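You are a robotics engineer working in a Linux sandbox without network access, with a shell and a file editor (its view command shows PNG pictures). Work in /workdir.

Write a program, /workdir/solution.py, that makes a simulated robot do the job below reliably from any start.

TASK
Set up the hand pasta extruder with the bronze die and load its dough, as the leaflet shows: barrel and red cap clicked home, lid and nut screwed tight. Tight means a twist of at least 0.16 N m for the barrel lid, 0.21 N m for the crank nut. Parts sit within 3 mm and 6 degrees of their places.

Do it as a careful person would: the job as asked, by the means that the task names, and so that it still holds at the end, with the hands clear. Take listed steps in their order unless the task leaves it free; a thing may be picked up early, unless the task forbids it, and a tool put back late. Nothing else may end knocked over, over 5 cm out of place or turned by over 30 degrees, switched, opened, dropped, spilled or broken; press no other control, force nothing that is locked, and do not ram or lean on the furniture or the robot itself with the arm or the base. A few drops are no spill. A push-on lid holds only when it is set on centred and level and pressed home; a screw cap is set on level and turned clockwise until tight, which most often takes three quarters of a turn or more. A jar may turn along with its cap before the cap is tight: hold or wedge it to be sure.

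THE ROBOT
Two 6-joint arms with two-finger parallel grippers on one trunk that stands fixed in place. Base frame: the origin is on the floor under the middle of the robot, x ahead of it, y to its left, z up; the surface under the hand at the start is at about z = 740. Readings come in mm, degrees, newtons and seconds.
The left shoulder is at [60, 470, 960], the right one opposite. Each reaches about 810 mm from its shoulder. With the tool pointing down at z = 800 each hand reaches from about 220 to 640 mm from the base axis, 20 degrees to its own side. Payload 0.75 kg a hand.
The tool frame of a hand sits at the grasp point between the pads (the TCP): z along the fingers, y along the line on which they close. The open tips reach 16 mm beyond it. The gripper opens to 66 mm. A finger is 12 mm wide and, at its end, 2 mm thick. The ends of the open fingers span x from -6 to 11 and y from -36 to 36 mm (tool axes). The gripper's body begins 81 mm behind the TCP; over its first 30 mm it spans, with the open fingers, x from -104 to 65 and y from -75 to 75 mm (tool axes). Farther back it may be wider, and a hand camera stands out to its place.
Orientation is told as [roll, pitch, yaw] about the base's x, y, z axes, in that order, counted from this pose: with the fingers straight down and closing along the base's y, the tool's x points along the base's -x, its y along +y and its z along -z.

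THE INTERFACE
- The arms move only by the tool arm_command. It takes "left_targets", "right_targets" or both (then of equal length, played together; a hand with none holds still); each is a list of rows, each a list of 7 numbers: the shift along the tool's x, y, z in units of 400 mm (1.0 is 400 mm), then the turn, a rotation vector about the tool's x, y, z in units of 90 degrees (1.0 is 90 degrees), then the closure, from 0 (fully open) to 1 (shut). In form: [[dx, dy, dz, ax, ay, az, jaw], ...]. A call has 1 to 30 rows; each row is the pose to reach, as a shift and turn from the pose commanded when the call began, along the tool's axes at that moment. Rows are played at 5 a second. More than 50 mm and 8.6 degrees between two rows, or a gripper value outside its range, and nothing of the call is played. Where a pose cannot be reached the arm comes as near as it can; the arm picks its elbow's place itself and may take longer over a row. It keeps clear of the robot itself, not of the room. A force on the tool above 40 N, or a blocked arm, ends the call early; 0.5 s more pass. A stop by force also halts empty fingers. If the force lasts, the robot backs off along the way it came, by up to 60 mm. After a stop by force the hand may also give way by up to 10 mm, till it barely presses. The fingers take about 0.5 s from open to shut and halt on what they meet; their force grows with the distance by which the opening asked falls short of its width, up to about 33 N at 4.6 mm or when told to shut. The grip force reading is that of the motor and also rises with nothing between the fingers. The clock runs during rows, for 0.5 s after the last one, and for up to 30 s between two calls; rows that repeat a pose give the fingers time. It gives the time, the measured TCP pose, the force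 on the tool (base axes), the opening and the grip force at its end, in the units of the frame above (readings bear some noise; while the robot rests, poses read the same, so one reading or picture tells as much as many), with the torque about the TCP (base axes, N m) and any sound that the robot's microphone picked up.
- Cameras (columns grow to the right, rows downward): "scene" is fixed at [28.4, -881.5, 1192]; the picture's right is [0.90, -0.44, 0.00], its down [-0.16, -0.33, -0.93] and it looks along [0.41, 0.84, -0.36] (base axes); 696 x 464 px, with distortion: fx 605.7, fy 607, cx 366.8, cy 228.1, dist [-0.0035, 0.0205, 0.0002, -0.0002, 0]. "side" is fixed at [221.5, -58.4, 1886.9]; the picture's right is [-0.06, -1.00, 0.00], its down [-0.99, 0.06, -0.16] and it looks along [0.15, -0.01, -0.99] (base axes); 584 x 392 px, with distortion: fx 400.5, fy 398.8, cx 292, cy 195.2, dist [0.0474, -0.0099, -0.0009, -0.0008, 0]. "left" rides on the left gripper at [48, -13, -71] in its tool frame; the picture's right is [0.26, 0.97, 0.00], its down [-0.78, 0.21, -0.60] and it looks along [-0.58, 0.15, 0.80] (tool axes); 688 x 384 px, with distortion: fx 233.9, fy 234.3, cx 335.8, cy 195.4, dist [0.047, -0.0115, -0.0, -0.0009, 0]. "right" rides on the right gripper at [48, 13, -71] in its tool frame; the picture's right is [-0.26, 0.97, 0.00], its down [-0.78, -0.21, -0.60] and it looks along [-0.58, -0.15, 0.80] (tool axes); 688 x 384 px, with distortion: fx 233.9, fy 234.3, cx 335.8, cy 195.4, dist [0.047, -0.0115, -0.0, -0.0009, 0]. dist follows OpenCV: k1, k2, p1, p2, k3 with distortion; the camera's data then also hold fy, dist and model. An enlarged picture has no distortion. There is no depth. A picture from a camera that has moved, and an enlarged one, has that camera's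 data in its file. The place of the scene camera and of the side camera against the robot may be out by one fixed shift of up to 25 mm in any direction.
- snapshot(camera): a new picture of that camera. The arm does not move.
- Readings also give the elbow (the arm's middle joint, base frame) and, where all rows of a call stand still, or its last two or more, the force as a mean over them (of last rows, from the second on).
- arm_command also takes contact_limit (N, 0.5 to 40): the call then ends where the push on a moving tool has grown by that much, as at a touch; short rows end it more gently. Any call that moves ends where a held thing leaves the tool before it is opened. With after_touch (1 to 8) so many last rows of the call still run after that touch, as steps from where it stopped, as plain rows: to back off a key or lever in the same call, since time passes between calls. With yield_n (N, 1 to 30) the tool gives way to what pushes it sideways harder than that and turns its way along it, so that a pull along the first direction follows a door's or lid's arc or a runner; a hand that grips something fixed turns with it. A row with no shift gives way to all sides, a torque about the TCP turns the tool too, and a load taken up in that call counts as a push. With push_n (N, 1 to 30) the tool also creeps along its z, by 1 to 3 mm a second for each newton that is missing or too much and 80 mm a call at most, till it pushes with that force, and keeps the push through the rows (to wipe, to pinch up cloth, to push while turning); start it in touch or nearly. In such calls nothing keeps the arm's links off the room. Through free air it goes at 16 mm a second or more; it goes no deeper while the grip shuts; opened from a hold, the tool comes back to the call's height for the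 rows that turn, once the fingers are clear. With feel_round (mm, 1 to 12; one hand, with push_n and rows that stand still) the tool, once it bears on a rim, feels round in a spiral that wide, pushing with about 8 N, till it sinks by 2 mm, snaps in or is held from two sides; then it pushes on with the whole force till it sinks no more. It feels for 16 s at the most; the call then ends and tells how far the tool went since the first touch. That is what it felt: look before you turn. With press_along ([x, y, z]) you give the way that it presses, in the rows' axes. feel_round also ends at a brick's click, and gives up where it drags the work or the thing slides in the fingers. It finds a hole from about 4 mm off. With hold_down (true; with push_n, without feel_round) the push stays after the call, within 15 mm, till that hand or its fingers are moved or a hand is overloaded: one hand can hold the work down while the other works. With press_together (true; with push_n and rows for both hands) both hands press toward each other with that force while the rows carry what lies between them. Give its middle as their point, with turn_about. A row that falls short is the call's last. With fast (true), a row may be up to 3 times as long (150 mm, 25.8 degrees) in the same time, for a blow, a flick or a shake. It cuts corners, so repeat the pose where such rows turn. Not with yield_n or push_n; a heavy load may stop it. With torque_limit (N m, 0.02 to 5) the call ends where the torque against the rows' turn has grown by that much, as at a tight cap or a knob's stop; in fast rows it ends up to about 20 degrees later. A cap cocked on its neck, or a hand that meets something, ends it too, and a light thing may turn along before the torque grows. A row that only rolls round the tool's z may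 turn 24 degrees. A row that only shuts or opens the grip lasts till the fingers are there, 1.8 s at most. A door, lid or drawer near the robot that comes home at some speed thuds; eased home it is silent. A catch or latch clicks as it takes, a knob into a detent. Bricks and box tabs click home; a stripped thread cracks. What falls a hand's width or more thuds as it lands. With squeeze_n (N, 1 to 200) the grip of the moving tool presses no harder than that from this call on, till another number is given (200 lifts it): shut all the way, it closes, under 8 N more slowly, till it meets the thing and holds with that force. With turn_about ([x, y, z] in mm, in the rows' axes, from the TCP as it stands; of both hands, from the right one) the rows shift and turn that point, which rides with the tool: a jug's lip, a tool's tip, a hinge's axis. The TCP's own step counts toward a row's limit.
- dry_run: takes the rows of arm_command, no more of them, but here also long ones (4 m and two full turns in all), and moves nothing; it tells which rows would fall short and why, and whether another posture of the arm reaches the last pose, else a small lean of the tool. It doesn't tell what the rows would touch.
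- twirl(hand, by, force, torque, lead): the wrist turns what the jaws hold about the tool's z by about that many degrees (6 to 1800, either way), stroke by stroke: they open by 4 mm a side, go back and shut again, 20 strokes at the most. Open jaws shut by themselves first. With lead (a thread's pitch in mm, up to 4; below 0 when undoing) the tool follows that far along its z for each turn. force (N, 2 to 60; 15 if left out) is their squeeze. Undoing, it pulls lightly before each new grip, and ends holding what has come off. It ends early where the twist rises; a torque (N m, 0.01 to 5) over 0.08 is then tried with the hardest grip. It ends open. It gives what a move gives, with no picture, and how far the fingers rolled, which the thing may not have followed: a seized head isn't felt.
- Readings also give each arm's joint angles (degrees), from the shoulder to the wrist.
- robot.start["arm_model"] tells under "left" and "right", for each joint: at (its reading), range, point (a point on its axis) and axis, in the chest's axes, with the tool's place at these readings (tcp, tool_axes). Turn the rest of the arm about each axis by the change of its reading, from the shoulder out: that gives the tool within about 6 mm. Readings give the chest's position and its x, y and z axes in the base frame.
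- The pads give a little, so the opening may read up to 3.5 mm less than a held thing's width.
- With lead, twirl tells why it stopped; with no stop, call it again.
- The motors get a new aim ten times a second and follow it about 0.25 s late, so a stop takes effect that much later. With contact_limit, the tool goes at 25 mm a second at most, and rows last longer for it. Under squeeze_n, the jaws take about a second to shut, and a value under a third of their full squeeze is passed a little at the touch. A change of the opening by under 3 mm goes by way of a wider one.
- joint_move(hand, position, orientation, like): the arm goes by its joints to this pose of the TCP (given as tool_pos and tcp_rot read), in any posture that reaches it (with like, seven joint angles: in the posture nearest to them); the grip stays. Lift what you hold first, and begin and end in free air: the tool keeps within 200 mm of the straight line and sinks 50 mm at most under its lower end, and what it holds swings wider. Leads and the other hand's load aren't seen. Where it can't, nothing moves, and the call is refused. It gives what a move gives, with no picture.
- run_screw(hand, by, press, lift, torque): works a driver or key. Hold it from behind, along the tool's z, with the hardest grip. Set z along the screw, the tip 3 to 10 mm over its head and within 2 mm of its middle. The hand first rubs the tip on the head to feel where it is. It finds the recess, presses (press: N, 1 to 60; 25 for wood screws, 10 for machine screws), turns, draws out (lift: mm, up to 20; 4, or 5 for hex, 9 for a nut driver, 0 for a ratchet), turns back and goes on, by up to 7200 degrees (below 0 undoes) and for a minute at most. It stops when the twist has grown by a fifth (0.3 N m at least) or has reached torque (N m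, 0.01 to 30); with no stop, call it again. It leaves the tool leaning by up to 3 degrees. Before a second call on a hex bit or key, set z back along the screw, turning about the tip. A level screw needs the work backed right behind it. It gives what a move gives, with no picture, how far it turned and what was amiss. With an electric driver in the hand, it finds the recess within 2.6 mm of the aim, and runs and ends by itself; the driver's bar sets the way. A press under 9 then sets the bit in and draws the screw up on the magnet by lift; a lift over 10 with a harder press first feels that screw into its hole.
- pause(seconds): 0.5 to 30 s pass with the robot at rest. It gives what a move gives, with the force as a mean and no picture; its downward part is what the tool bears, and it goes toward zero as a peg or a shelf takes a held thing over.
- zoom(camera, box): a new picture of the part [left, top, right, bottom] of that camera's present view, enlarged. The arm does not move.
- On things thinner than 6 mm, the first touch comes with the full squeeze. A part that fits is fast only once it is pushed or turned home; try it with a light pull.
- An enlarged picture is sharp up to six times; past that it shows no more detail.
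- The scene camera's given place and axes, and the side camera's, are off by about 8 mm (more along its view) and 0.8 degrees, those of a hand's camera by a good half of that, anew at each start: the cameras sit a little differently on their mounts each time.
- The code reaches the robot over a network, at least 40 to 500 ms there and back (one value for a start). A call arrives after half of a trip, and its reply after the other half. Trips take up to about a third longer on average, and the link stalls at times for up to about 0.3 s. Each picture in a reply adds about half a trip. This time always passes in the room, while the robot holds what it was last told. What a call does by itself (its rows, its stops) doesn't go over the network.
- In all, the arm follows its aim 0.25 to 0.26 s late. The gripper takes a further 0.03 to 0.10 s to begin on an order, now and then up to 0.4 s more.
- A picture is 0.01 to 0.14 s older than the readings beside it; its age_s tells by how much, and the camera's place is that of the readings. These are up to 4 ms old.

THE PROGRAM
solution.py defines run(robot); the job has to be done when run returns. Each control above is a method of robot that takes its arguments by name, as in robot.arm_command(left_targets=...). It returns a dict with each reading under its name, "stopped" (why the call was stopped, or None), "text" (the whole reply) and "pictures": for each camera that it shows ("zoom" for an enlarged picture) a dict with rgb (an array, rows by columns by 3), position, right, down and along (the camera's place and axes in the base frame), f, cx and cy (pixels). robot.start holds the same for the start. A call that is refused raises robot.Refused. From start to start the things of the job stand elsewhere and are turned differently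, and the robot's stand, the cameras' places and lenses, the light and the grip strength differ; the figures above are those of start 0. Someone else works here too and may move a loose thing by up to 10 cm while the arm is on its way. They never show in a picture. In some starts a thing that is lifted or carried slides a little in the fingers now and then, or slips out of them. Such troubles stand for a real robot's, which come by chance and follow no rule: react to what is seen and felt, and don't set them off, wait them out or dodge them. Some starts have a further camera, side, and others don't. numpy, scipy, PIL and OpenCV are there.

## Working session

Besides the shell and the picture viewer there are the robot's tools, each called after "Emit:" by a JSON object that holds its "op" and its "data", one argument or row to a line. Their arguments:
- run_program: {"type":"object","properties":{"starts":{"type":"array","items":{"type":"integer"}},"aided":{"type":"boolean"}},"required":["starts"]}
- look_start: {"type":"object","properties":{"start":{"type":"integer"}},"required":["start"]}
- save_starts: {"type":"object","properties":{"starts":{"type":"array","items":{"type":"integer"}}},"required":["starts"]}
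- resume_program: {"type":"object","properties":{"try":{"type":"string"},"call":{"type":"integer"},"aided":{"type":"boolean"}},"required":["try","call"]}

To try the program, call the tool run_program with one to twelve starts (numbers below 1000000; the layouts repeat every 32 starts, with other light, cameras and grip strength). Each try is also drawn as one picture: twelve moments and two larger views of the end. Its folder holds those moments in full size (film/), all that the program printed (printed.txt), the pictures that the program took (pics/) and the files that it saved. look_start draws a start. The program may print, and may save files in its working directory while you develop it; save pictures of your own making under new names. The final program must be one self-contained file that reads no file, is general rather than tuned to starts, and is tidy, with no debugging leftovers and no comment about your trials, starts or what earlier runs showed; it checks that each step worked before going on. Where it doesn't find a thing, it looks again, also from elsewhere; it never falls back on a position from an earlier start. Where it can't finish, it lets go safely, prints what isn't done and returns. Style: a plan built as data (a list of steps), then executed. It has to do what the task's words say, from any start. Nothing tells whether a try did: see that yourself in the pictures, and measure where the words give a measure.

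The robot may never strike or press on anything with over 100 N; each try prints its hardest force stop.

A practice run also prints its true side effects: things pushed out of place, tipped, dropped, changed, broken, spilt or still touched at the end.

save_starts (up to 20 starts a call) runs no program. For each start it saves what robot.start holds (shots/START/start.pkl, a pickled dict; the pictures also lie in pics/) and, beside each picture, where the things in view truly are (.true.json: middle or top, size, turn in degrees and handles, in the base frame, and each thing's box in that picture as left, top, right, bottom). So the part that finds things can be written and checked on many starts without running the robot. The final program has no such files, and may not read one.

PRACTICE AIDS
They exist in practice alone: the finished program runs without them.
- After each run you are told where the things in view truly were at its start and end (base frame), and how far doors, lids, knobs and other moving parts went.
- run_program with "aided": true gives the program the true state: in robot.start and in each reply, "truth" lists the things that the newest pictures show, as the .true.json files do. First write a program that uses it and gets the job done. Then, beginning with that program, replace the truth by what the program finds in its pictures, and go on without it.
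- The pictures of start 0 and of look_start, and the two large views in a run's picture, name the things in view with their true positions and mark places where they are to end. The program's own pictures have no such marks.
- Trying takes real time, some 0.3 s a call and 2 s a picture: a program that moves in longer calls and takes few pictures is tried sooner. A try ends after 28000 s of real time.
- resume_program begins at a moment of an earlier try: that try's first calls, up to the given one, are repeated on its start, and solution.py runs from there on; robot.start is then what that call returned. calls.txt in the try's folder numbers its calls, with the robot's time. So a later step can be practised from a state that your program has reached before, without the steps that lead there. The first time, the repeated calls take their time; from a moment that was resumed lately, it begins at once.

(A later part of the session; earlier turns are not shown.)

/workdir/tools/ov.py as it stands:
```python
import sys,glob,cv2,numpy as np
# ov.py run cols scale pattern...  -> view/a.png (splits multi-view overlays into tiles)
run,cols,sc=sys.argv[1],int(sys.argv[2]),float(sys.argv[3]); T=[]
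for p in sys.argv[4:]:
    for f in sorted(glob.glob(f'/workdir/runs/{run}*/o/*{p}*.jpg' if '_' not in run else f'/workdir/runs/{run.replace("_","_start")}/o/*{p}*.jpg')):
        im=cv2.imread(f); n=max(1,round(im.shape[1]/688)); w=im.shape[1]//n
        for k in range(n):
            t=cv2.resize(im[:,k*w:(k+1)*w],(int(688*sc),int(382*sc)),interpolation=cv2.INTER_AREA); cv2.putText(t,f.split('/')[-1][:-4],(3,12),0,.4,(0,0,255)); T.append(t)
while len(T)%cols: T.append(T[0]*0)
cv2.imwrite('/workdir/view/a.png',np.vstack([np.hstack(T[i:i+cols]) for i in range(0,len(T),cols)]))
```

Emit:
{"op": "run_program", "data": {
  "starts": [12,13,14,16,18,19,7,36,42,33],
  "aided": true
}}

```text
start 12: the program ran to its end; ended at 2150 s after 977 calls; force stops 0; side effects: none; picture: runs/051_start12/film.png
truly, at the start (base frame, mm): small floured pan middle [366.0, 176.0, 750.0], turned -178.0 degrees; swing wire arm middle [416.0, 430.0, 751.0], turned 110.0 degrees; bronze rigatoni die middle [645.0, -265.0, 751.0], turned -74.0 degrees; hopper funnel middle [501.0, 140.0, 758.0], turned -79.0 degrees; feed auger middle [469.0, -217.0, 834.0], turned -131.0 degrees; extruder crank middle [393.0, -346.0, 751.0], turned -115.0 degrees; firm dough ball middle [601.0, 182.0, 762.0], turned 24.0 degrees; firm dough ball middle [605.0, 44.0, 754.0], turned -78.0 degrees; loop pusher middle [468.0, 289.0, 786.0], turned -152.0 degrees; post cap middle [315.0, 68.0, 748.0], turned 96.0 degrees; extruder barrel middle [589.0, -506.0, 815.0], turned -93.0 degrees; barrel lid middle [343.0, -466.0, 755.0], turned -92.0 degrees; crank nut middle [309.0, -80.0, 749.0], turned 98.0 degrees; steel spaghetti die middle [306.0, -165.0, 751.0], turned -90.0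 degrees; extruder stand middle [481.0, -44.0, 785.0], turned -90.0 degrees; dough board middle [616.0, 230.0, 744.0], turned -125.0 degrees
truly, at the end (base frame, mm): small floured pan middle [464.0, -51.0, 764.0], turned 89.0 degrees; swing wire arm middle [409.0, 66.0, 801.0], turned 166.0 degrees; bronze rigatoni die middle [471.0, -50.0, 820.0], turned -71.0 degrees; hopper funnel middle [470.0, -115.0, 932.0], turned -43.0 degrees; feed auger middle [471.0, -51.0, 925.0], turned 168.0 degrees; extruder crank middle [473.0, -7.0, 1018.0], turned 87.0 degrees; firm dough ball middle [472.0, -115.0, 890.0], turned 50.0 degrees; firm dough ball middle [472.0, -114.0, 861.0], turned -158.0 degrees; loop pusher middle [469.0, -115.0, 951.0], turned 86.0 degrees; post cap middle [471.0, 38.0, 821.0], turned 51.0 degrees; extruder barrel middle [471.0, -77.0, 892.0], turned -90.0 degrees; barrel lid middle [471.0, -51.0, 970.0], turned 53.0 degrees; crank nut middle [471.0, -50.0, 1017.0], turned -152.0 degrees; drying block middle [511.0, -322.0, 750.0], turned -94.0 degrees
The extruder is set up and loaded.

start 13: the program ran to its end; ended at 4289 s after 1614 calls; force stops 0; side effects: none; picture: runs/051_start13/film.png
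truly, at the start (base frame, mm): small floured pan middle [338.0, 242.0, 750.0], turned -102.0 degrees; swing wire arm middle [341.0, 425.0, 751.0], turned 63.0 degrees; bronze rigatoni die middle [390.0, -147.0, 751.0], turned 78.0 degrees; hopper funnel middle [323.0, 102.0, 758.0], turned 154.0 degrees; feed auger middle [632.0, -246.0, 834.0], turned -10.0 degrees; extruder crank middle [405.0, -278.0, 751.0], turned -81.0 degrees; firm dough ball middle [590.0, 233.0, 754.0], turned 144.0 degrees; firm dough ball middle [639.0, 302.0, 754.0], turned -77.0 degrees; loop pusher middle [434.0, 383.0, 786.0], turned -106.0 degrees; post cap middle [304.0, 30.0, 748.0], turned -26.0 degrees; extruder barrel middle [653.0, -83.0, 796.0], turned 114.0 degrees; barrel lid middle [625.0, -11.0, 755.0], turned -177.0 degrees; crank nut middle [256.0, -329.0, 749.0], turned 77.0 degrees; extruder stand middle [481.0, 56.0, 785.0], turned -90.0 degrees; steel spaghetti die middle [306.0, -65.0, 751.0], turned -90.0 degrees; dough board middle [521.0, 365.0, 744.0], turned -90.0 degrees
truly, at the end (base frame, mm): small floured pan middle [464.0, 49.0, 764.0], turned -91.0 degrees; swing wire arm middle [409.0, 166.0, 801.0], turned 166.0 degrees; bronze rigatoni die middle [472.0, 50.0, 820.0], turned 53.0 degrees; hopper funnel middle [470.0, -14.0, 932.0], turned 148.0 degrees; feed auger middle [471.0, 50.0, 925.0], turned -99.0 degrees; extruder crank middle [472.0, 95.0, 1018.0], turned 89.0 degrees; firm dough ball middle [471.0, -14.0, 861.0], turned -128.0 degrees; firm dough ball middle [471.0, -12.0, 890.0], turned -8.0 degrees; loop pusher middle [471.0, -14.0, 950.0], turned 89.0 degrees; post cap middle [471.0, 138.0, 821.0], turned -2.0 degrees; extruder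 barrel middle [471.0, 23.0, 892.0], turned -91.0 degrees; barrel lid middle [472.0, 50.0, 970.0], turned -169.0 degrees; crank nut middle [471.0, 52.0, 1017.0], turned -46.0 degrees; dough board middle [521.0, 365.0, 744.0], turned -90.0 degrees
The extruder is set up and loaded.

start 14: the program ran to its end; ended at 2058 s after 881 calls; force stops 0; side effects: none; picture: runs/051_start14/film.png
truly, at the start (base frame, mm): small floured pan middle [361.0, 309.0, 750.0], turned -82.0 degrees; swing wire arm middle [355.0, 436.0, 751.0], turned 165.0 degrees; bronze rigatoni die middle [302.0, 76.0, 751.0], turned 180.0 degrees; hopper funnel middle [513.0, 217.0, 758.0], turned 103.0 degrees; feed auger middle [585.0, -106.0, 834.0], turned 126.0 degrees; extruder crank middle [333.0, -271.0, 751.0], turned -104.0 degrees; firm dough ball middle [651.0, 298.0, 754.0], turned -159.0 degrees; firm dough ball middle [684.0, 424.0, 754.0], turned 89.0 degrees; loop pusher middle [522.0, 478.0, 786.0], turned 5.0 degrees; post cap middle [284.0, 215.0, 748.0], turned -15.0 degrees; extruder barrel middle [645.0, -335.0, 815.0], turned -43.0 degrees; barrel lid middle [387.0, -118.0, 755.0], turned -9.0 degrees; crank nut middle [330.0, -394.0, 749.0], turned 172.0 degrees; steel spaghetti die middle [306.0, -65.0, 751.0], turned -90.0 degrees; extruder stand middle [481.0, 56.0, 785.0], turned -90.0 degrees; drying block middle [531.0, -225.0, 750.0], turned -90.0 degrees
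truly, at the end (base frame, mm): small floured pan middle [463.0, 48.0, 764.0], turned -90.0 degrees; swing wire arm middle [409.0, 167.0, 801.0], turned 165.0 degrees; bronze rigatoni die middle [471.0, 50.0, 820.0], turned -165.0 degrees; hopper funnel middle [472.0, -13.0, 933.0], turned 66.0 degrees; feed auger middle [472.0, 51.0, 926.0], turned 83.0 degrees; extruder crank middle [472.0, 97.0, 1018.0], turned 91.0 degrees; firm dough ball middle [472.0, -13.0, 862.0], turned -91.0 degrees; firm dough ball middle [472.0, -15.0, 891.0], turned 60.0 degrees; loop pusher middle [472.0, -12.0, 951.0], turned -90.0 degrees; post cap middle [471.0, 138.0, 821.0], turned 1.0 degrees; extruder barrel middle [472.0, 24.0, 893.0], turned -91.0 degrees; barrel lid middle [473.0, 52.0, 971.0], turned -9.0 degrees; crank nut middle [473.0, 54.0, 1017.0], turned -178.0 degrees; dough board middle [521.0, 365.0, 744.0], turned -90.0 degrees
The extruder is set up and loaded.

start 16: the program ran to its end; ended at 2827 s after 1391 calls; force stops 0; side effects: none; picture: runs/051_start16/film.png
truly, at the start (base frame, mm): small floured pan middle [480.0, 299.0, 750.0], turned -71.0 degrees; swing wire arm middle [505.0, 539.0, 751.0], turned 19.0 degrees; bronze rigatoni die middle [377.0, -166.0, 751.0], turned 58.0 degrees; hopper funnel middle [422.0, 68.0, 758.0], turned -125.0 degrees; feed auger middle [703.0, -107.0, 834.0], turned -105.0 degrees; extruder crank middle [532.0, -275.0, 751.0], turned -86.0 degrees; firm dough ball middle [404.0, 157.0, 754.0], turned -159.0 degrees; firm dough ball middle [689.0, 213.0, 754.0], turned -102.0 degrees; loop pusher middle [756.0, 378.0, 786.0], turned 46.0 degrees; post cap middle [420.0, -5.0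, 748.0], turned 162.0 degrees; extruder barrel middle [731.0, -342.0, 815.0], turned 49.0 degrees; barrel lid middle [484.0, -172.0, 755.0], turned -86.0 degrees; crank nut middle [614.0, -363.0, 749.0], turned 90.0 degrees; steel spaghetti die middle [406.0, -65.0, 751.0], turned -90.0 degrees; extruder stand middle [581.0, 56.0, 785.0], turned -90.0 degrees
truly, at the end (base frame, mm): small floured pan middle [564.0, 49.0, 764.0], turned 90.0 degrees; swing wire arm middle [510.0, 168.0, 801.0], turned 164.0 degrees; bronze rigatoni die middle [571.0, 50.0, 820.0], turned 79.0 degrees; hopper funnel middle [567.0, -7.0, 937.0], turned -70.0 degrees; feed auger middle [569.0, 56.0, 926.0], turned -29.0 degrees; extruder crank middle [526.0, 83.0, 1014.0], turned 152.0 degrees; firm dough ball middle [404.0, 157.0, 754.0], turned -159.0 degrees; firm dough ball middle [689.0, 213.0, 754.0], turned -102.0 degrees; loop pusher middle [756.0, 378.0, 786.0], turned 46.0 degrees; post cap middle [571.0, 138.0, 821.0], turned -157.0 degrees; extruder barrel middle [569.0, 27.0, 895.0], turned -91.0 degrees; barrel lid middle [567.0, 58.0, 972.0], turned -142.0 degrees; crank nut middle [397.0, 295.0, 749.0], turned -4.0 degrees
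Could not set the nut on the auger: the nut does not go on.

start 18: the program ran to its end; ended at 2825 s after 1149 calls; force stops 0; side effects: none; picture: runs/051_start18/film.png
truly, at the start (base frame, mm): small floured pan middle [364.0, 184.0, 750.0], turned -176.0 degrees; swing wire arm middle [391.0, 396.0, 751.0], turned -69.0 degrees; bronze rigatoni die middle [371.0, -91.0, 751.0], turned -161.0 degrees; hopper funnel middle [596.0, 124.0, 758.0], turned 159.0 degrees; feed auger middle [468.0, -492.0, 834.0], turned 123.0 degrees; extruder crank middle [430.0, -294.0, 751.0], turned -107.0 degrees; firm dough ball middle [504.0, 147.0, 754.0], turned 104.0 degrees; firm dough ball middle [654.0, 55.0, 754.0], turned 180.0 degrees; loop pusher middle [664.0, 226.0, 786.0], turned -129.0 degrees; post cap middle [403.0, -5.0, 748.0], turned 57.0 degrees; extruder barrel middle [701.0, -495.0, 766.0], turned -120.0 degrees; barrel lid middle [713.0, -266.0, 755.0], turned -127.0 degrees; crank nut middle [350.0, -7.0, 749.0], turned 7.0 degrees; steel spaghetti die middle [356.0, -165.0, 751.0], turned -90.0 degrees; extruder stand middle [531.0, -44.0, 785.0], turned -90.0 degrees; dough board middle [571.0, 265.0, 744.0], turned -90.0 degrees
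truly, at the end (base frame, mm): small floured pan middle [513.0, -51.0, 764.0], turned -90.0 degrees; swing wire arm middle [459.0, 67.0, 801.0], turned 166.0 degrees; bronze rigatoni die middle [522.0, -50.0, 820.0], turned -171.0 degrees; hopper funnel middle [522.0, -113.0, 933.0], turned 98.0 degrees; feed auger middle [522.0, -49.0, 926.0], turned -10.0 degrees; extruder crank middle [523.0, -4.0, 1018.0], turned 89.0 degrees; firm dough ball middle [523.0, -112.0, 862.0], turned 60.0 degrees; firm dough ball middle [521.0, -113.0, 891.0], turned 144.0 degrees; loop pusher middle [521.0, -114.0, 951.0], turned 91.0 degrees; post cap middle [521.0, 38.0, 821.0], turned 37.0 degrees; extruder barrel middle [521.0, -76.0, 892.0], turned -89.0 degrees; barrel lid middle [522.0, -49.0, 970.0], turned -101.0 degrees; crank nut middle [522.0, -47.0, 1017.0], turned 134.0 degrees
The extruder is set up and loaded.

start 19: the program ran to its end; ended at 2176 s after 945 calls; force stops 0; side effects: none; picture: runs/051_start19/film.png
truly, at the start (base frame, mm): small floured pan middle [387.0, 342.0, 750.0], turned -93.0 degrees; swing wire arm middle [325.0, 514.0, 751.0], turned 31.0 degrees; bronze rigatoni die middle [307.0, 83.0, 751.0], turned 86.0 degrees; hopper funnel middle [670.0, 333.0, 758.0], turned 76.0 degrees; feed auger middle [292.0, -227.0, 834.0], turned 131.0 degrees; extruder crank middle [374.0, -310.0, 751.0], turned -99.0 degrees; firm dough ball middle [465.0, 225.0, 754.0], turned -128.0 degrees; firm dough ball middle [569.0, 254.0, 754.0], turned 116.0 degrees; loop pusher middle [670.0, 243.0, 786.0], turned -23.0 degrees; post cap middle [346.0, 159.0, 748.0], turned -140.0 degrees; extruder barrel middle [546.0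, -411.0, 815.0], turned 14.0 degrees; barrel lid middle [390.0, -162.0, 755.0], turned 39.0 degrees; crank nut middle [639.0, -323.0, 749.0], turned 97.0 degrees; steel spaghetti die middle [306.0, -65.0, 751.0], turned -90.0 degrees; dough board middle [521.0, 365.0, 744.0], turned -90.0 degrees; extruder stand middle [481.0, 56.0, 785.0], turned -90.0 degrees
truly, at the end (base frame, mm): small floured pan middle [463.0, 50.0, 764.0], turned -90.0 degrees; swing wire arm middle [409.0, 166.0, 801.0], turned 166.0 degrees; bronze rigatoni die middle [471.0, 49.0, 820.0], turned 95.0 degrees; hopper funnel middle [469.0, -15.0, 932.0], turned 10.0 degrees; feed auger middle [471.0, 49.0, 925.0], turned 81.0 degrees; extruder crank middle [472.0, 93.0, 1018.0], turned 90.0 degrees; firm dough ball middle [470.0, -13.0, 861.0], turned 6.0 degrees; firm dough ball middle [468.0, -15.0, 890.0], turned 166.0 degrees; loop pusher middle [468.0, -15.0, 951.0], turned -92.0 degrees; post cap middle [471.0, 138.0, 821.0], turned 15.0 degrees; extruder barrel middle [471.0, 23.0, 892.0], turned -91.0 degrees; barrel lid middle [471.0, 49.0, 970.0], turned 158.0 degrees; crank nut middle [471.0, 50.0, 1017.0], turned -135.0 degrees; dough board middle [521.0, 365.0, 744.0], turned -90.0 degrees
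The extruder is set up and loaded.

start 7: the program ran to its end; ended at 2164 s after 896 calls; force stops 0; side effects: none; picture: runs/051_start7/film.png
truly, at the start (base frame, mm): small floured pan middle [375.0, 212.0, 750.0], turned -75.0 degrees; swing wire arm middle [352.0, 379.0, 751.0], turned -160.0 degrees; bronze rigatoni die middle [343.0, -347.0, 751.0], turned -166.0 degrees; hopper funnel middle [508.0, 465.0, 758.0], turned -154.0 degrees; feed auger middle [605.0, -206.0, 834.0], turned 51.0 degrees; extruder crank middle [444.0, -335.0, 751.0], turned -101.0 degrees; firm dough ball middle [522.0, 313.0, 762.0], turned 63.0 degrees; firm dough ball middle [665.0, 111.0, 754.0], turned 142.0 degrees; loop pusher middle [633.0, 216.0, 786.0], turned -66.0 degrees; post cap middle [370.0, 104.0, 748.0], turned -25.0 degrees; extruder barrel middle [691.0, -373.0, 815.0], turned 168.0 degrees; barrel lid middle [432.0, -217.0, 755.0], turned -73.0 degrees; crank nut middle [347.0, -230.0, 749.0], turned -116.0 degrees; steel spaghetti die middle [356.0, -115.0, 751.0], turned -90.0 degrees; extruder stand middle [531.0, 6.0, 785.0], turned -90.0 degrees; dough board middle [539.0, 285.0, 744.0], turned -110.0 degrees
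truly, at the end (base frame, mm): small floured pan middle [513.0, 0.0, 764.0], turned 90.0 degrees; swing wire arm middle [460.0, 117.0, 801.0], turned 165.0 degrees; bronze rigatoni die middle [521.0, -1.0, 820.0], turned 128.0 degrees; hopper funnel middle [521.0, -63.0, 932.0], turned 59.0 degrees; feed auger middle [520.0, 1.0, 925.0], turned -8.0 degrees; extruder crank middle [521.0, 45.0, 1018.0], turned 90.0 degrees; firm dough ball middle [522.0, -63.0, 862.0], turned 153.0 degrees; firm dough ball middle [522.0, -64.0, 891.0], turned 138.0 degrees; loop pusher middle [521.0, -63.0, 951.0], turned 89.0 degrees; post cap middle [521.0, 88.0, 821.0], turned -95.0 degrees; extruder barrel middle [521.0, -27.0, 892.0], turned -89.0 degrees; barrel lid middle [521.0, 0.0, 970.0], turned -162.0 degrees; crank nut middle [521.0, 2.0, 1017.0], turned -84.0 degrees
The extruder is set up and loaded.

start 36: the program ran to its end; ended at 2480 s after 935 calls; force stops 0; side effects: none; picture: runs/051_start36/film.png
truly, at the start (base frame, mm): small floured pan middle [393.0, 225.0, 750.0], turned -123.0 degrees; swing wire arm middle [417.0, 354.0, 751.0], turned 180.0 degrees; bronze rigatoni die middle [371.0, -216.0, 751.0], turned 11.0 degrees; hopper funnel middle [343.0, -16.0, 758.0], turned 25.0 degrees; feed auger middle [347.0, -334.0, 834.0], turned -139.0 degrees; extruder crank middle [457.0, -327.0, 751.0], turned -73.0 degrees; firm dough ball middle [699.0, 234.0, 754.0], turned -99.0 degrees; firm dough ball middle [494.0, 469.0, 754.0], turned 7.0 degrees; loop pusher middle [595.0, 201.0, 786.0], turned -82.0 degrees; post cap middle [402.0, 98.0, 748.0], turned 117.0 degrees; extruder barrel middle [654.0, -182.0,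 815.0], turned 82.0 degrees; barrel lid middle [454.0, -189.0, 755.0], turned -74.0 degrees; crank nut middle [613.0, -420.0, 749.0], turned -91.0 degrees; steel spaghetti die middle [356.0, -115.0, 751.0], turned -90.0 degrees; extruder stand middle [531.0, 6.0, 785.0], turned -90.0 degrees; drying block middle [581.0, -275.0, 750.0], turned -90.0 degrees
truly, at the end (base frame, mm): small floured pan middle [512.0, -2.0, 764.0], turned -90.0 degrees; swing wire arm middle [459.0, 117.0, 801.0], turned 165.0 degrees; bronze rigatoni die middle [521.0, 1.0, 820.0], turned 55.0 degrees; hopper funnel middle [520.0, -64.0, 932.0], turned 33.0 degrees; feed auger middle [521.0, 0.0, 925.0], turned -97.0 degrees; extruder crank middle [521.0, 44.0, 1018.0], turned 91.0 degrees; firm dough ball middle [523.0, -64.0, 890.0], turned -151.0 degrees; firm dough ball middle [520.0, -65.0, 861.0], turned -79.0 degrees; loop pusher middle [520.0, -65.0, 950.0], turned 90.0 degrees; post cap middle [521.0, 88.0, 821.0], turned 41.0 degrees; extruder barrel middle [521.0, -27.0, 892.0], turned -91.0 degrees; barrel lid middle [521.0, 0.0, 970.0], turned 15.0 degrees; crank nut middle [521.0, 1.0, 1017.0], turned 1.0 degrees
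The extruder is set up and loaded.

start 42: the program ran to its end; ended at 2403 s after 949 calls; force stops 0; side effects: none; picture: runs/051_start42/film.png
truly, at the start (base frame, mm): small floured pan middle [421.0, 152.0, 750.0], turned -89.0 degrees; swing wire arm middle [356.0, 372.0, 751.0], turned -69.0 degrees; bronze rigatoni die middle [376.0, 6.0, 751.0], turned 119.0 degrees; hopper funnel middle [460.0, 280.0, 758.0], turned 21.0 degrees; feed auger middle [624.0, -459.0, 834.0], turned -168.0 degrees; extruder crank middle [429.0, -340.0, 751.0], turned -98.0 degrees; firm dough ball middle [361.0, 260.0, 754.0], turned -90.0 degrees; firm dough ball middle [685.0, 173.0, 754.0], turned 101.0 degrees; loop pusher middle [692.0, 278.0, 786.0], turned 133.0 degrees; post cap middle [368.0, -86.0, 748.0], turned -11.0 degrees; extruder barrel middle [538.0, -424.0, 821.0], turned -90.0 degrees; barrel lid middle [321.0, -353.0, 755.0], turned 161.0 degrees; crank nut middle [401.0, -483.0, 749.0], turned 2.0 degrees; steel spaghetti die middle [356.0, -165.0, 751.0], turned -90.0 degrees; extruder stand middle [531.0, -44.0, 785.0], turned -90.0 degrees; drying block middle [539.0, -353.0, 750.0], turned -90.0 degrees
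truly, at the end (base frame, mm): small floured pan middle [514.0, -49.0, 764.0], turned -90.0 degrees; swing wire arm middle [459.0, 67.0, 801.0], turned 166.0 degrees; bronze rigatoni die middle [522.0, -51.0, 820.0], turned 104.0 degrees; hopper funnel middle [520.0, -113.0, 932.0], turned -1.0 degrees; feed auger middle [522.0, -50.0, 925.0], turned -99.0 degrees; extruder crank middle [522.0, -5.0, 1018.0], turned 90.0 degrees; firm dough ball middle [521.0, -113.0, 861.0], turned -132.0 degrees; firm dough ball middle [520.0, -113.0, 890.0], turned 8.0 degrees; loop pusher middle [520.0, -113.0, 950.0], turned 89.0 degrees; post cap middle [521.0, 38.0, 821.0], turned 10.0 degrees; extruder barrel middle [521.0, -77.0, 892.0], turned -91.0 degrees; barrel lid middle [522.0, -50.0, 970.0], turned -47.0 degrees; crank nut middle [522.0, -48.0, 1017.0], turned -43.0 degrees; drying block middle [537.0, -352.0, 750.0], turned -91.0 degrees
The extruder is set up and loaded.

start 33: the program ran to its end; ended at 2511 s after 1264 calls; force stops 0; side effects: none; picture: runs/051_start33/film.png
truly, at the start (base frame, mm): small floured pan middle [367.0, 241.0, 750.0], turned -83.0 degrees; swing wire arm middle [384.0, 404.0, 751.0], turned 96.0 degrees; bronze rigatoni die middle [290.0, -289.0, 751.0], turned -156.0 degrees; hopper funnel middle [316.0, 81.0, 758.0], turned 20.0 degrees; feed auger middle [565.0, -166.0, 834.0], turned 164.0 degrees; extruder crank middle [379.0, -301.0, 751.0], turned -88.0 degrees; firm dough ball middle [535.0, 171.0, 754.0], turned -15.0 degrees; firm dough ball middle [635.0, -12.0, 754.0], turned 21.0 degrees; loop pusher middle [495.0, 443.0, 786.0], turned 113.0 degrees; post cap middle [617.0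, -128.0, 748.0], turned 83.0 degrees; extruder barrel middle [522.0, -519.0, 766.0], turned -129.0 degrees; barrel lid middle [605.0, -318.0, 755.0], turned 31.0 degrees; crank nut middle [357.0, -200.0, 749.0], turned 29.0 degrees; steel spaghetti die middle [306.0, -115.0, 751.0], turned -90.0 degrees; extruder stand middle [481.0, 6.0, 785.0], turned -90.0 degrees; drying block middle [495.0, -323.0, 750.0], turned -94.0 degrees
truly, at the end (base frame, mm): small floured pan middle [464.0, 0.0, 764.0], turned -90.0 degrees; swing wire arm middle [409.0, 117.0, 801.0], turned 166.0 degrees; bronze rigatoni die middle [471.0, 1.0, 820.0], turned 162.0 degrees; hopper funnel middle [471.0, -63.0, 933.0], turned -26.0 degrees; feed auger middle [472.0, 1.0, 926.0], turned 145.0 degrees; extruder crank middle [436.0, 29.0, 1015.0], turned 145.0 degrees; firm dough ball middle [535.0, 171.0, 754.0], turned -15.0 degrees; firm dough ball middle [635.0, -12.0, 754.0], turned 21.0 degrees; loop pusher middle [495.0, 443.0, 786.0], turned 113.0 degrees; post cap middle [471.0, 88.0, 821.0], turned 122.0 degrees; extruder barrel middle [471.0, -26.0, 892.0], turned -91.0 degrees; barrel lid middle [472.0, 1.0, 970.0], turned 31.0 degrees; crank nut middle [324.0, 2.0, 749.0], turned -105.0 degrees; drying block middle [495.0, -323.0, 750.0], turned -94.0 degrees
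Could not set the nut on the auger: the nut does not go on.
```

```bash
cd /workdir; tools/sm 051 | sed -E 's/(look-over|find-parts|screw-lid|screw-nut) [0-9]+, //g' | cut -c1-900; for k in 16 33; do tools/f 051_$k "put the crank" "screw the nut" | grep -v sight | head -24; done
```

```text
051_start7 2164.4 cpu 283.8 | load-second 124, put-pusher 148
051_start12 2150.4 cpu 322.2 | slide-pan 110 [pan is not on its seat@verify], load-second 125, put-pusher 120
051_start13 4289.1 cpu 762.9 | click-barrel 249, set-nut 1354 [nut does not go on@get_past x7], put-pusher 157, check-whole 152 [funnel has shifted@check_all]
051_start14 2057.8 cpu 259.4 | screw-nut 650
051_start16 2827.2 cpu 422.5 | click-barrel 137, lower-auger 132, put-crank 140 [(right hand): held thing left tool@tch>take>bring>glide>trace], set-nut 1446 [nut does not go on@get_past x10]
051_start18 2824.5 cpu 586.5 | stbar-uprigh 151, load-first 122, load-second 122, put-pusher 235 [pusher is not on its seat@verify], check-whole 515 [pusher has shifted@check_all; pusher is not found@fer>offer>fetch>find_again]
051_start19 2176.5 cpu 289.9 | put-crank 128 [(right hand): held thing left tool@tch>take>bring>glide>trace], put-pusher 135
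051_start33 2510.7 cpu 412.5 | set-nut 1426 [nut does not go on@get_past x10]
051_start36 2479.3 cpu 282.2 | slide-pan 128, click-barrel 132, load-second 121, put-pusher 125
051_start42 2403.2 cpu 304.8 | lay-bronze 119 [right arm does not reach@glide>trace], set-funnel 155, load-second 122, put-pusher 141
529 STEP put the crank on the auger
529 fetch crank 5.41 
532 take crank right tilt 65.00 moved [-1.8 0.1 -0.8 0.1 0.1 -0.2]
562 fetch crank 5.23 
564 take crank right tilt 90.00 moved [-0.9 -0.3 -0.9 -1. -0.2 -0.4]
578 peck 33.70 19.67 [-0.3 -1.7 0. -0.4 0.5 -0.2] offset [0. 0.]
582 peck 20.50 10.03 [-0.9 1.5 0. 0. 0.1 0.1] offset [0. 0.]
589 down [-1.1 -0.3 0. 0.5 -0.3 3. ]
594 VERIFY crank [ 0.4 -0.8 0.5 -2.9 -4. 5.5] 0.55 0.86 crank[533, 81, 1015] y140 t6
594 STEP set the nut on the auger
594 fetch nut 9.34 4.65 [365.4 30. ] 0.00 None 
598 take nut right tilt 15.00 moved [ 0.7 0.3 -0.9 -0.1 -0.3 -0. ]
607 set down [ 0.5 -0.4 0.5 0.1 -0. -0.1]
609 fetch nut 3.06 
613 take nut left tilt 40.00 moved [ 0.3 -2.9 2. 0.2 0.3 -0. ]
629 peck 5.30 5.86 [ 1. -2.1 0. -0.9 -1.1 0.4] offset [0. 0.]
635 peck 5.30 5.76 [-0.5 -0. 0. -0.8 -0.9 0.2] offset [-0.5 1. ]
641 peck 5.30 6.16 [ 0.4 -0.9 0. -1.1 -1. 0.4] offset [-0.2 1.1]
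647 peck 5.30 6.10 [-0.4 0. 0. -0.7 -0.9 0.3] offset [-0.5 1.5]
653 peck 5.30 6.01 [ 0.3 -0.3 0. -0.9 -1.1 0.4] offset [-0.2 1.5]
659 peck 5.30 5.44 [-0.8 0.3 0. -0.5 -0.9 0.3] offset [-0.4 1.7]
665 peck 5.30 6.10 [-0.1 -0.4 0. -0.7 -1. 0.3] offset [0. 1.5]
671 peck 5.30 5.67 [ 0.3 -0.2 0. -0.8 -0.9 0.1] offset [0.1 1.7]
677 peck 5.30 5.61 [ 0.3 0.9 0. -0.7 -0.9 0.4] offset [-0. 1.8]
468 STEP put the crank on the auger
468 fetch crank 4.45 
470 take crank right tilt 85.00 moved [-1.1 -0.6 0.9 -0.5 0.1 -0.3]
486 peck 33.70 22.72 [ 1. 0.5 0. -0.3 0.3 0. ] offset [0. 0.]
490 peck 20.50 7.34 [-0.7 -0.3 0. -0.4 0.5 -0.2] offset [0. 0.]
497 down [-0.2 0.2 0.8 0.2 0. -1. ]
502 VERIFY crank [ 0.1 -3.9 0.8 -7.9 1.3 4. ] 0.99 0.55 crank[431, 23, 1016] y149 t5
502 STEP set the nut on the auger
502 fetch nut 2.32 
506 take nut right tilt 30.00 moved [-0.3 -0. -1.2 0.1 0.3 -0. ]
518 peck 5.30 6.69 [ 1.8 1.3 0. 1.1 -1.1 0.1] offset [0. 0.]
524 peck 5.30 7.46 [ 2.5 0.7 0. 1. -1.1 -0.1] offset [-0.9 -0.6]
530 peck 5.30 7.72 [-0.1 -0.3 0. 0.8 -0.8 0.1] offset [-2.1 -1. ]
536 peck 5.30 7.27 [ 0.1 0.3 0. 1.1 -1.1 -0.1] offset [-2.1 -0.8]
542 peck 5.30 7.31 [-0.7 -2. 0. 0.7 -0.7 -0.2] offset [-2.2 -0.9]
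548 peck 5.30 7.88 [ 0.7 0.8 0. 0.9 -1. 0.1] offset [-1.8 0.1]
554 peck 5.30 7.13 [-1.7 0.3 0. 1. -0.8 -0.1] offset [-2.2 -0.3]
560 peck 5.30 8.11 [ 0.4 -0.1 0. 1. -1. -0.1] offset [-1.3 -0.5]
566 peck 5.30 8.02 [ 1.1 0.7 0. 1. -1.1 0. ] offset [-1.5 -0.4]
570 TROUBLE the nut does not go on @ insert>get_past right w26.6 TRUE[465, -2, 1053] yaw 122 tilt 1 z [1043, 1062]
575 set down [ 1.8 -0. -0.4 0.1 -0. -0. ]
577 fetch nut 2.68 
580 take nut right tilt 30.00 moved [ 2. -0.2 -0.6 0. -0.2 0. ]
593 peck 5.30 6.92 [ 1.7 0.8 0. 1. -0.9 -0. ] offset [0. 0.]
```

```bash
cd /workdir && awk '$1>=497 && $1<=537' runs/051_start33/log.txt | grep measure | sed 's/  */ /g' | cut -d' ' -f2,5- | cut -c1-120 | head -8; awk '$1>=589 && $1<=640' runs/051_start16/log.txt | grep measure | sed 's/  */ /g' | cut -d' ' -f2,5- | cut -c1-120 | head -6;  tools/f 051_13 "put the crank" "screw the nut" | grep -E "VERIFY|peck 5" | sed -n '1,3p;64,$p'; rm -f view/a.png; python3 tools/ov.py 051_33 2 1 0535_ 0502_
```

```text
497 measure crank [-0.2 0.5 0.5 -0.2 0.2 -0.1] sup 0.86 0.87 lean 0.2 wire arm barrel
502 measure crank [-3.5 -4.6 -0.2 -7.5 0.2 7.6] sup 0.31 0.37 0.44 0.55 0.52 lean 0.7 wire arm
517 measure nut [-0.3 -1.2 0.8 -0.4 0.4 -0. ] sup 0.89 0.89 lean 0.7 wire arm barrel auger
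520 measure nut [-0.2 0.4 0.8 0.2 0.1 0. ] sup 0.90 0.89 lean 0.7 wire arm barrel auger
523 measure nut [-0.2 -0.2 -0.2 -0.2 0.3 -0. ] sup 0.88 0.87 lean 0.7 wire arm barrel auger
526 measure nut [ 0.3 0.6 0. 0.2 -0.3 0. ] sup 0.89 0.87 lean 0.7 wire arm barrel auger
529 measure nut [-0. -0.2 0. -0.1 0.1 -0. ] sup 0.88 0.87 lean 0.7 wire arm barrel auger
532 measure nut [ 0.3 0.3 -0.1 0.1 -0.2 -0. ] sup 0.89 0.88 lean 0.7 wire arm barrel auger
589 measure crank [-0.8 -0.6 -0.4 0.1 0. -0.2] sup 0.89 0.89 lean 0.9 wire arm barrel
594 measure crank [-0.8 -1.1 0.3 -2.8 -4.5 4. ] sup 0.57 0.57 0.86 lean 0.8 wire arm
628 measure nut [-0.7 1.2 -0. 0.7 0.4 0. ] sup 0.94 lean 0.8 wire arm barrel auger
631 measure nut [-0.2 0.3 0.4 -0.1 -0. -0. ] sup 0.95 lean 0.8 wire arm barrel auger
634 measure nut [ 0.2 -0.5 -0.4 0. 0. 0. ] sup 0.92 0.93 lean 0.8 wire arm barrel auger
637 measure nut [-0. 0.3 0.4 -0.1 -0. -0. ] sup 0.93 0.94 lean 0.8 wire arm barrel auger
507 VERIFY crank [ 0.3 3.4 1.3 -4.8 -4.1 6.9] 0.92 0.88 crank[434, 82, 1015] y142 t6
525 peck 5.30 6.67 [ 0.3 0.8 0. 0.9 -0.7 0. ] offset [0. 0.]
531 peck 5.30 6.61 [ 0.2 0.5 0. 0.8 -0.7 -0.3] offset [-0.2 -0.4]
1028 peck 5.30 6.56 [ 2. -1.5 0. -0.9 -1. -0.1] offset [-0. 0.5]
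1056 peck 5.30 6.61 [ 2.3 -2.4 0. -1.1 -1.2 -0.2] offset [0. 0.]
1062 peck 5.30 6.59 [-0.6 1. 0. -0.9 -0.9 -0.2] offset [-1.2 1.2]
1068 peck 5.30 6.19 [ 0.5 -0.4 0. -1.1 -1. -0. ] offset [-0.9 0.7]
1074 peck 5.30 6.87 [ 0.3 0.1 0. -1. -1. 0.1] offset [-1.1 0.9]
1080 peck 5.30 6.58 [-0.4 -1. 0. -1.2 -1. -0.2] offset [-1.3 0.8]
1086 peck 5.30 0.85 [ 0. 2.5 0. -0.4 -0.5 -0.2] offset [-1.1 1.3]
1092 VERIFY nut [-0.2 2.1 0.5 -0.5 -0.7 -0. ] 0.98 0.92 nut[471, 53, 1023] y169 t1
```

View /workdir/view/a.png

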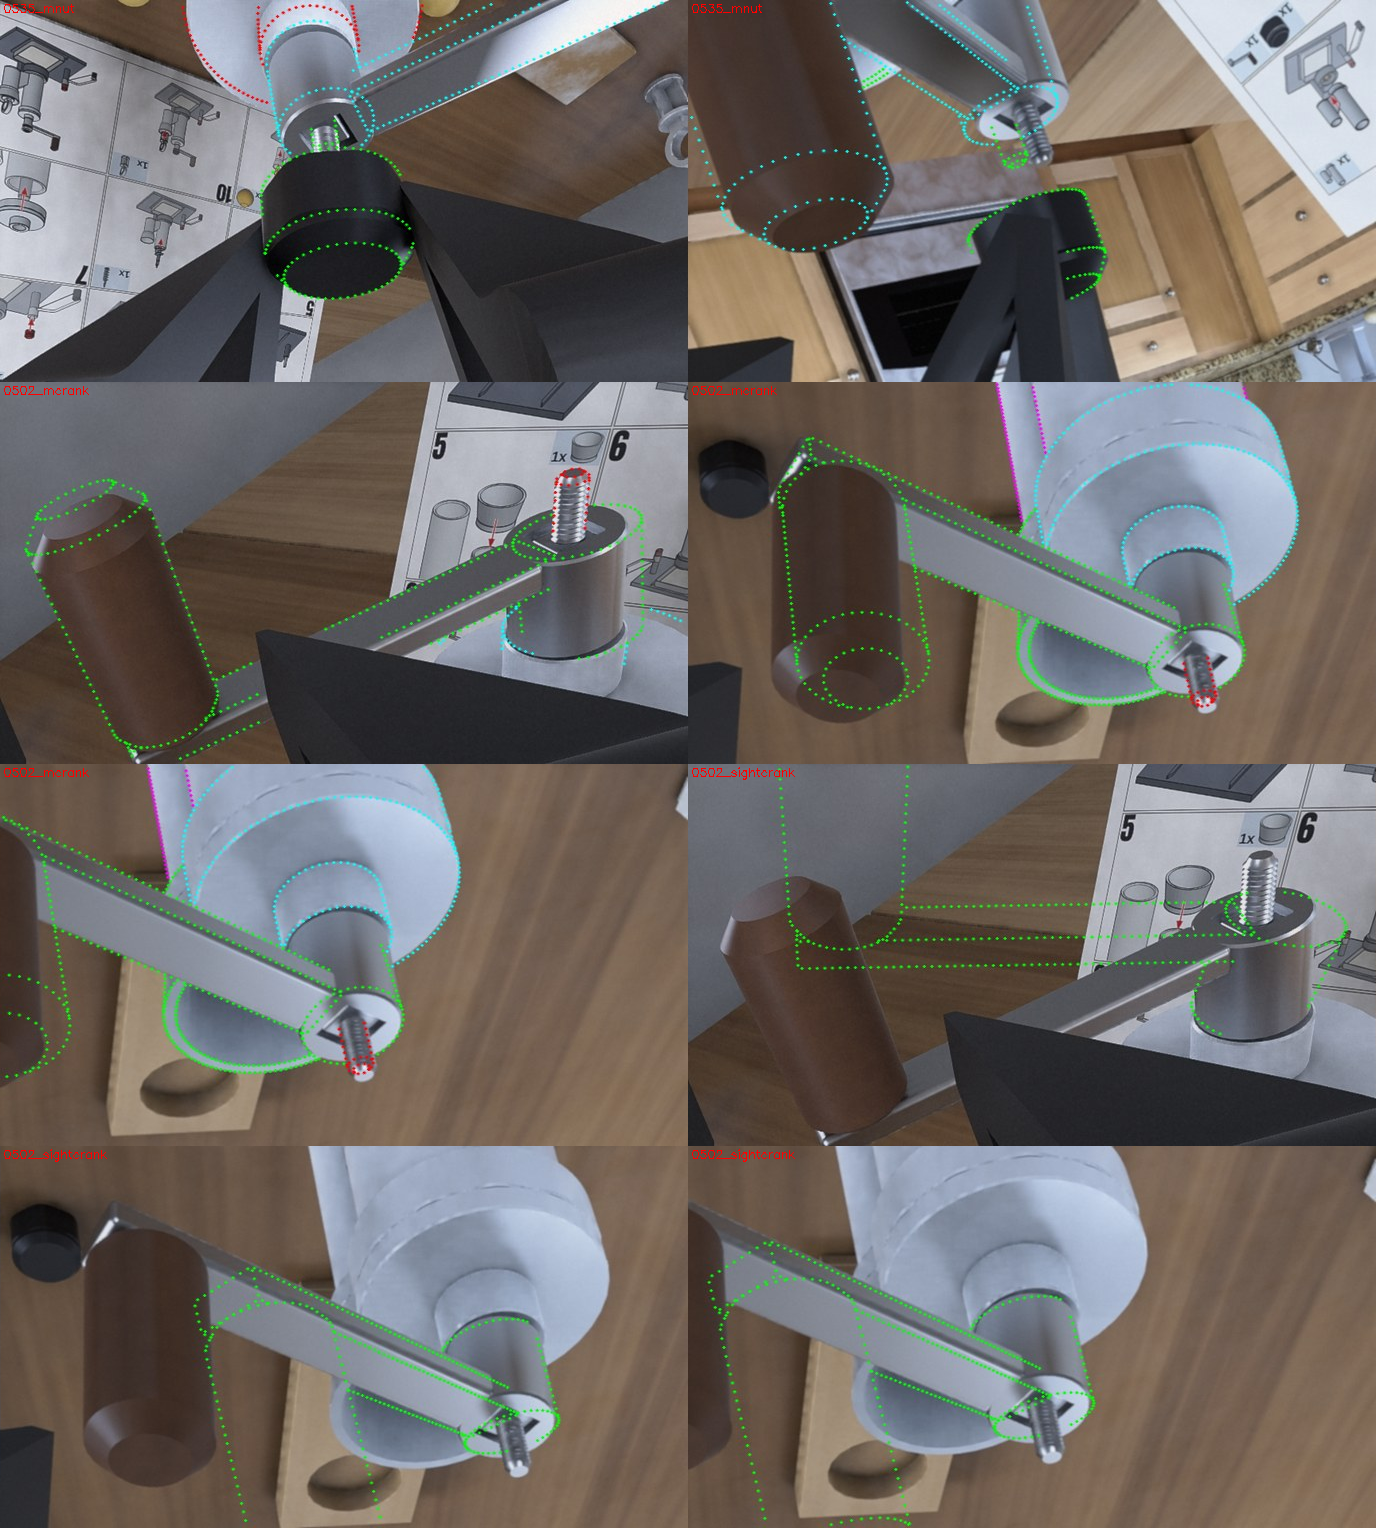

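```bash
cd /workdir && for k in 7 12 13 14 18 19 36 42; do echo -n "$k: "; tools/f 051_$k "stand the barrel" "load the first" | grep plumb | awk '{n++; s=$0} END{printf "%d %s || ", n, s}' | sed 's/ [0-9]* plumb//'; tools/f 051_$k "check the whole" zzz | grep plumb | tail -1 | sed 's/.*plumb//'; done; for k in 6 14 15 17; do tools/f 050_$k "check the whole" zzz | grep plumb | tail -1; done; tools/f 051_18 "put the pusher" zzz | grep -vE "sight|peck|fetch|plumb|align" | head -40; tools/f 051_42 "lay the bronze" "click" | grep -E "TROUB|fetch|take"
```

```text
7: 6 [0.9 0.1] nut[521, 2, 1017] y-85 t1 ||  [-0.3 -0.6] nut[521, 2, 1017] y-84 t1
12: 9 [ 0.2 -1.1] nut[471, -50, 1017] y-152 t1 ||  [ 0.4 -0.6] nut[471, -50, 1017] y-152 t1
13: 6 [ 0.1 -1.2] nut[472, 52, 1017] y-46 t1 ||  [ 0.9 -0.6] nut[471, 52, 1017] y-46 t1
14: 7 [ 1.2 -1.1] nut[473, 54, 1017] y-178 t2 ||  [ 1. -0.9] nut[473, 54, 1017] y-178 t2
18: 14 [1.1 0.9] nut[523, -47, 1017] y128 t2 ||  [ 2.1 -0.5] nut[522, -47, 1017] y134 t1
19: 8 [-0.8 -0.1] nut[471, 50, 1017] y-135 t1 ||  [-0.1 0.2] nut[471, 50, 1017] y-135 t1
36: 7 [-0.6 -0.7] nut[520, 1, 1017] y1 t1 ||  [ 0.7 -1.3] nut[521, 1, 1017] y1 t1
42: 3 [0.2 0.4] nut[522, -48, 1017] y-43 t1 ||  [ 0.4 -0.3] nut[522, -48, 1017] y-43 t1
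990 plumb [-1.5 -1.4] nut[469, -1, 1017] y53 t1
930 plumb [-0.5 -0.6] nut[470, 49, 1017] y179 t0
1207 plumb [-2.2 -1.6] nut[519, 99, 1017] y45 t1
883 plumb [0.2 0.5] nut[470, 0, 1017] y90 t1
871 STEP put the pusher on the dough
873 take pusher left tilt 20.00 moved [-0. 0.3 0.7 -0.2 -0.3 0.2]
886 set down [ 0.5 -0.5 0.6 -0.1 -0.1 0.1]
891 take pusher right tilt 30.00 moved [ 0.1 -1.7 0.2 0.2 0.2 2.7]
917 down [ 1.2 0.4 0.3 -0.3 -0.7 -0.5]
922 VERIFY pusher [-0.9 1.5 0.9 4.6 6.9 -0.2] 2.38 0.72 pusher[527, -116, 952] y90 t8
927 VERIFY pusher [-1.1 1.1 1.4 4.5 7.1 0.2] 2.41 0.72 pusher[527, -116, 952] y90 t8
928 TROUBLE the pusher is not on its seat @ verify
930 take pusher right tilt 30.00 moved [-3.3 1.1 3.1 -0.4 -2.7 -0.4]
953 down [ 1. 1. 0.1 -0.7 -1.2 0.2]
954 roll [ 0.9 -0.5 0. ] [ 0.9 1. -0. 0.1 -0.1 0.1]
959 VERIFY pusher [ 1. 0.7 -0.5 -0.2 -0.1 0.2] 0.58 0.83 pusher[523, -113, 952] y91 t1
959 STEP check the whole extruder
969 lead 82.47 75.00 180.00
992 final pan 0.75 pan[513, -51, 764] y-90 t0
994 final funnel 0.74 funnel[523, -113, 933] y98 t1
996 final pusher 3.06 pusher[523, -113, 952] y91 t1
997 TROUBLE the pusher has shifted @ check_all
1061 take pusher right tilt 30.00 moved [ 0. -1.1 1.2 -0. -0.3 0.1]
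1095 down [ 2.2 -0.1 0.9 -0.4 -1.5 0. ]
1096 roll [1. 0.3 0. ] [ 0.1 -0.4 0.9 0.1 -0.1 -0.1]
1101 VERIFY pusher [ 0.2 -0.8 1. -0.2 -1.3 0. ] 0.49 0.73 pusher[522, -114, 952] y90 t1
1143 final pan 0.66 pan[513, -51, 764] y-90 t0
1145 final funnel 0.77 funnel[522, -113, 933] y98 t1
1147 final pusher 0.65 pusher[521, -114, 951] y91 t0
1147 STEP take the hands away
1149 PRINT The extruder is set up and loaded.
1149 END ['316872', '316872']
168 fetch die 2.82 
171 take die right tilt 15.00 moved [ 0.3 -0.6 1.2 0.4 0. 0. ]
187 TROUBLE the right arm does not reach @ bring>glide>trace right w11.7 TRUE[521, -50, 834] yaw 112 tilt 11 z [818, 851]
195 fetch die 3.02 
198 take die right tilt 15.00 moved [0.2 0.1 0.1 0.4 0.2 0. ]
```

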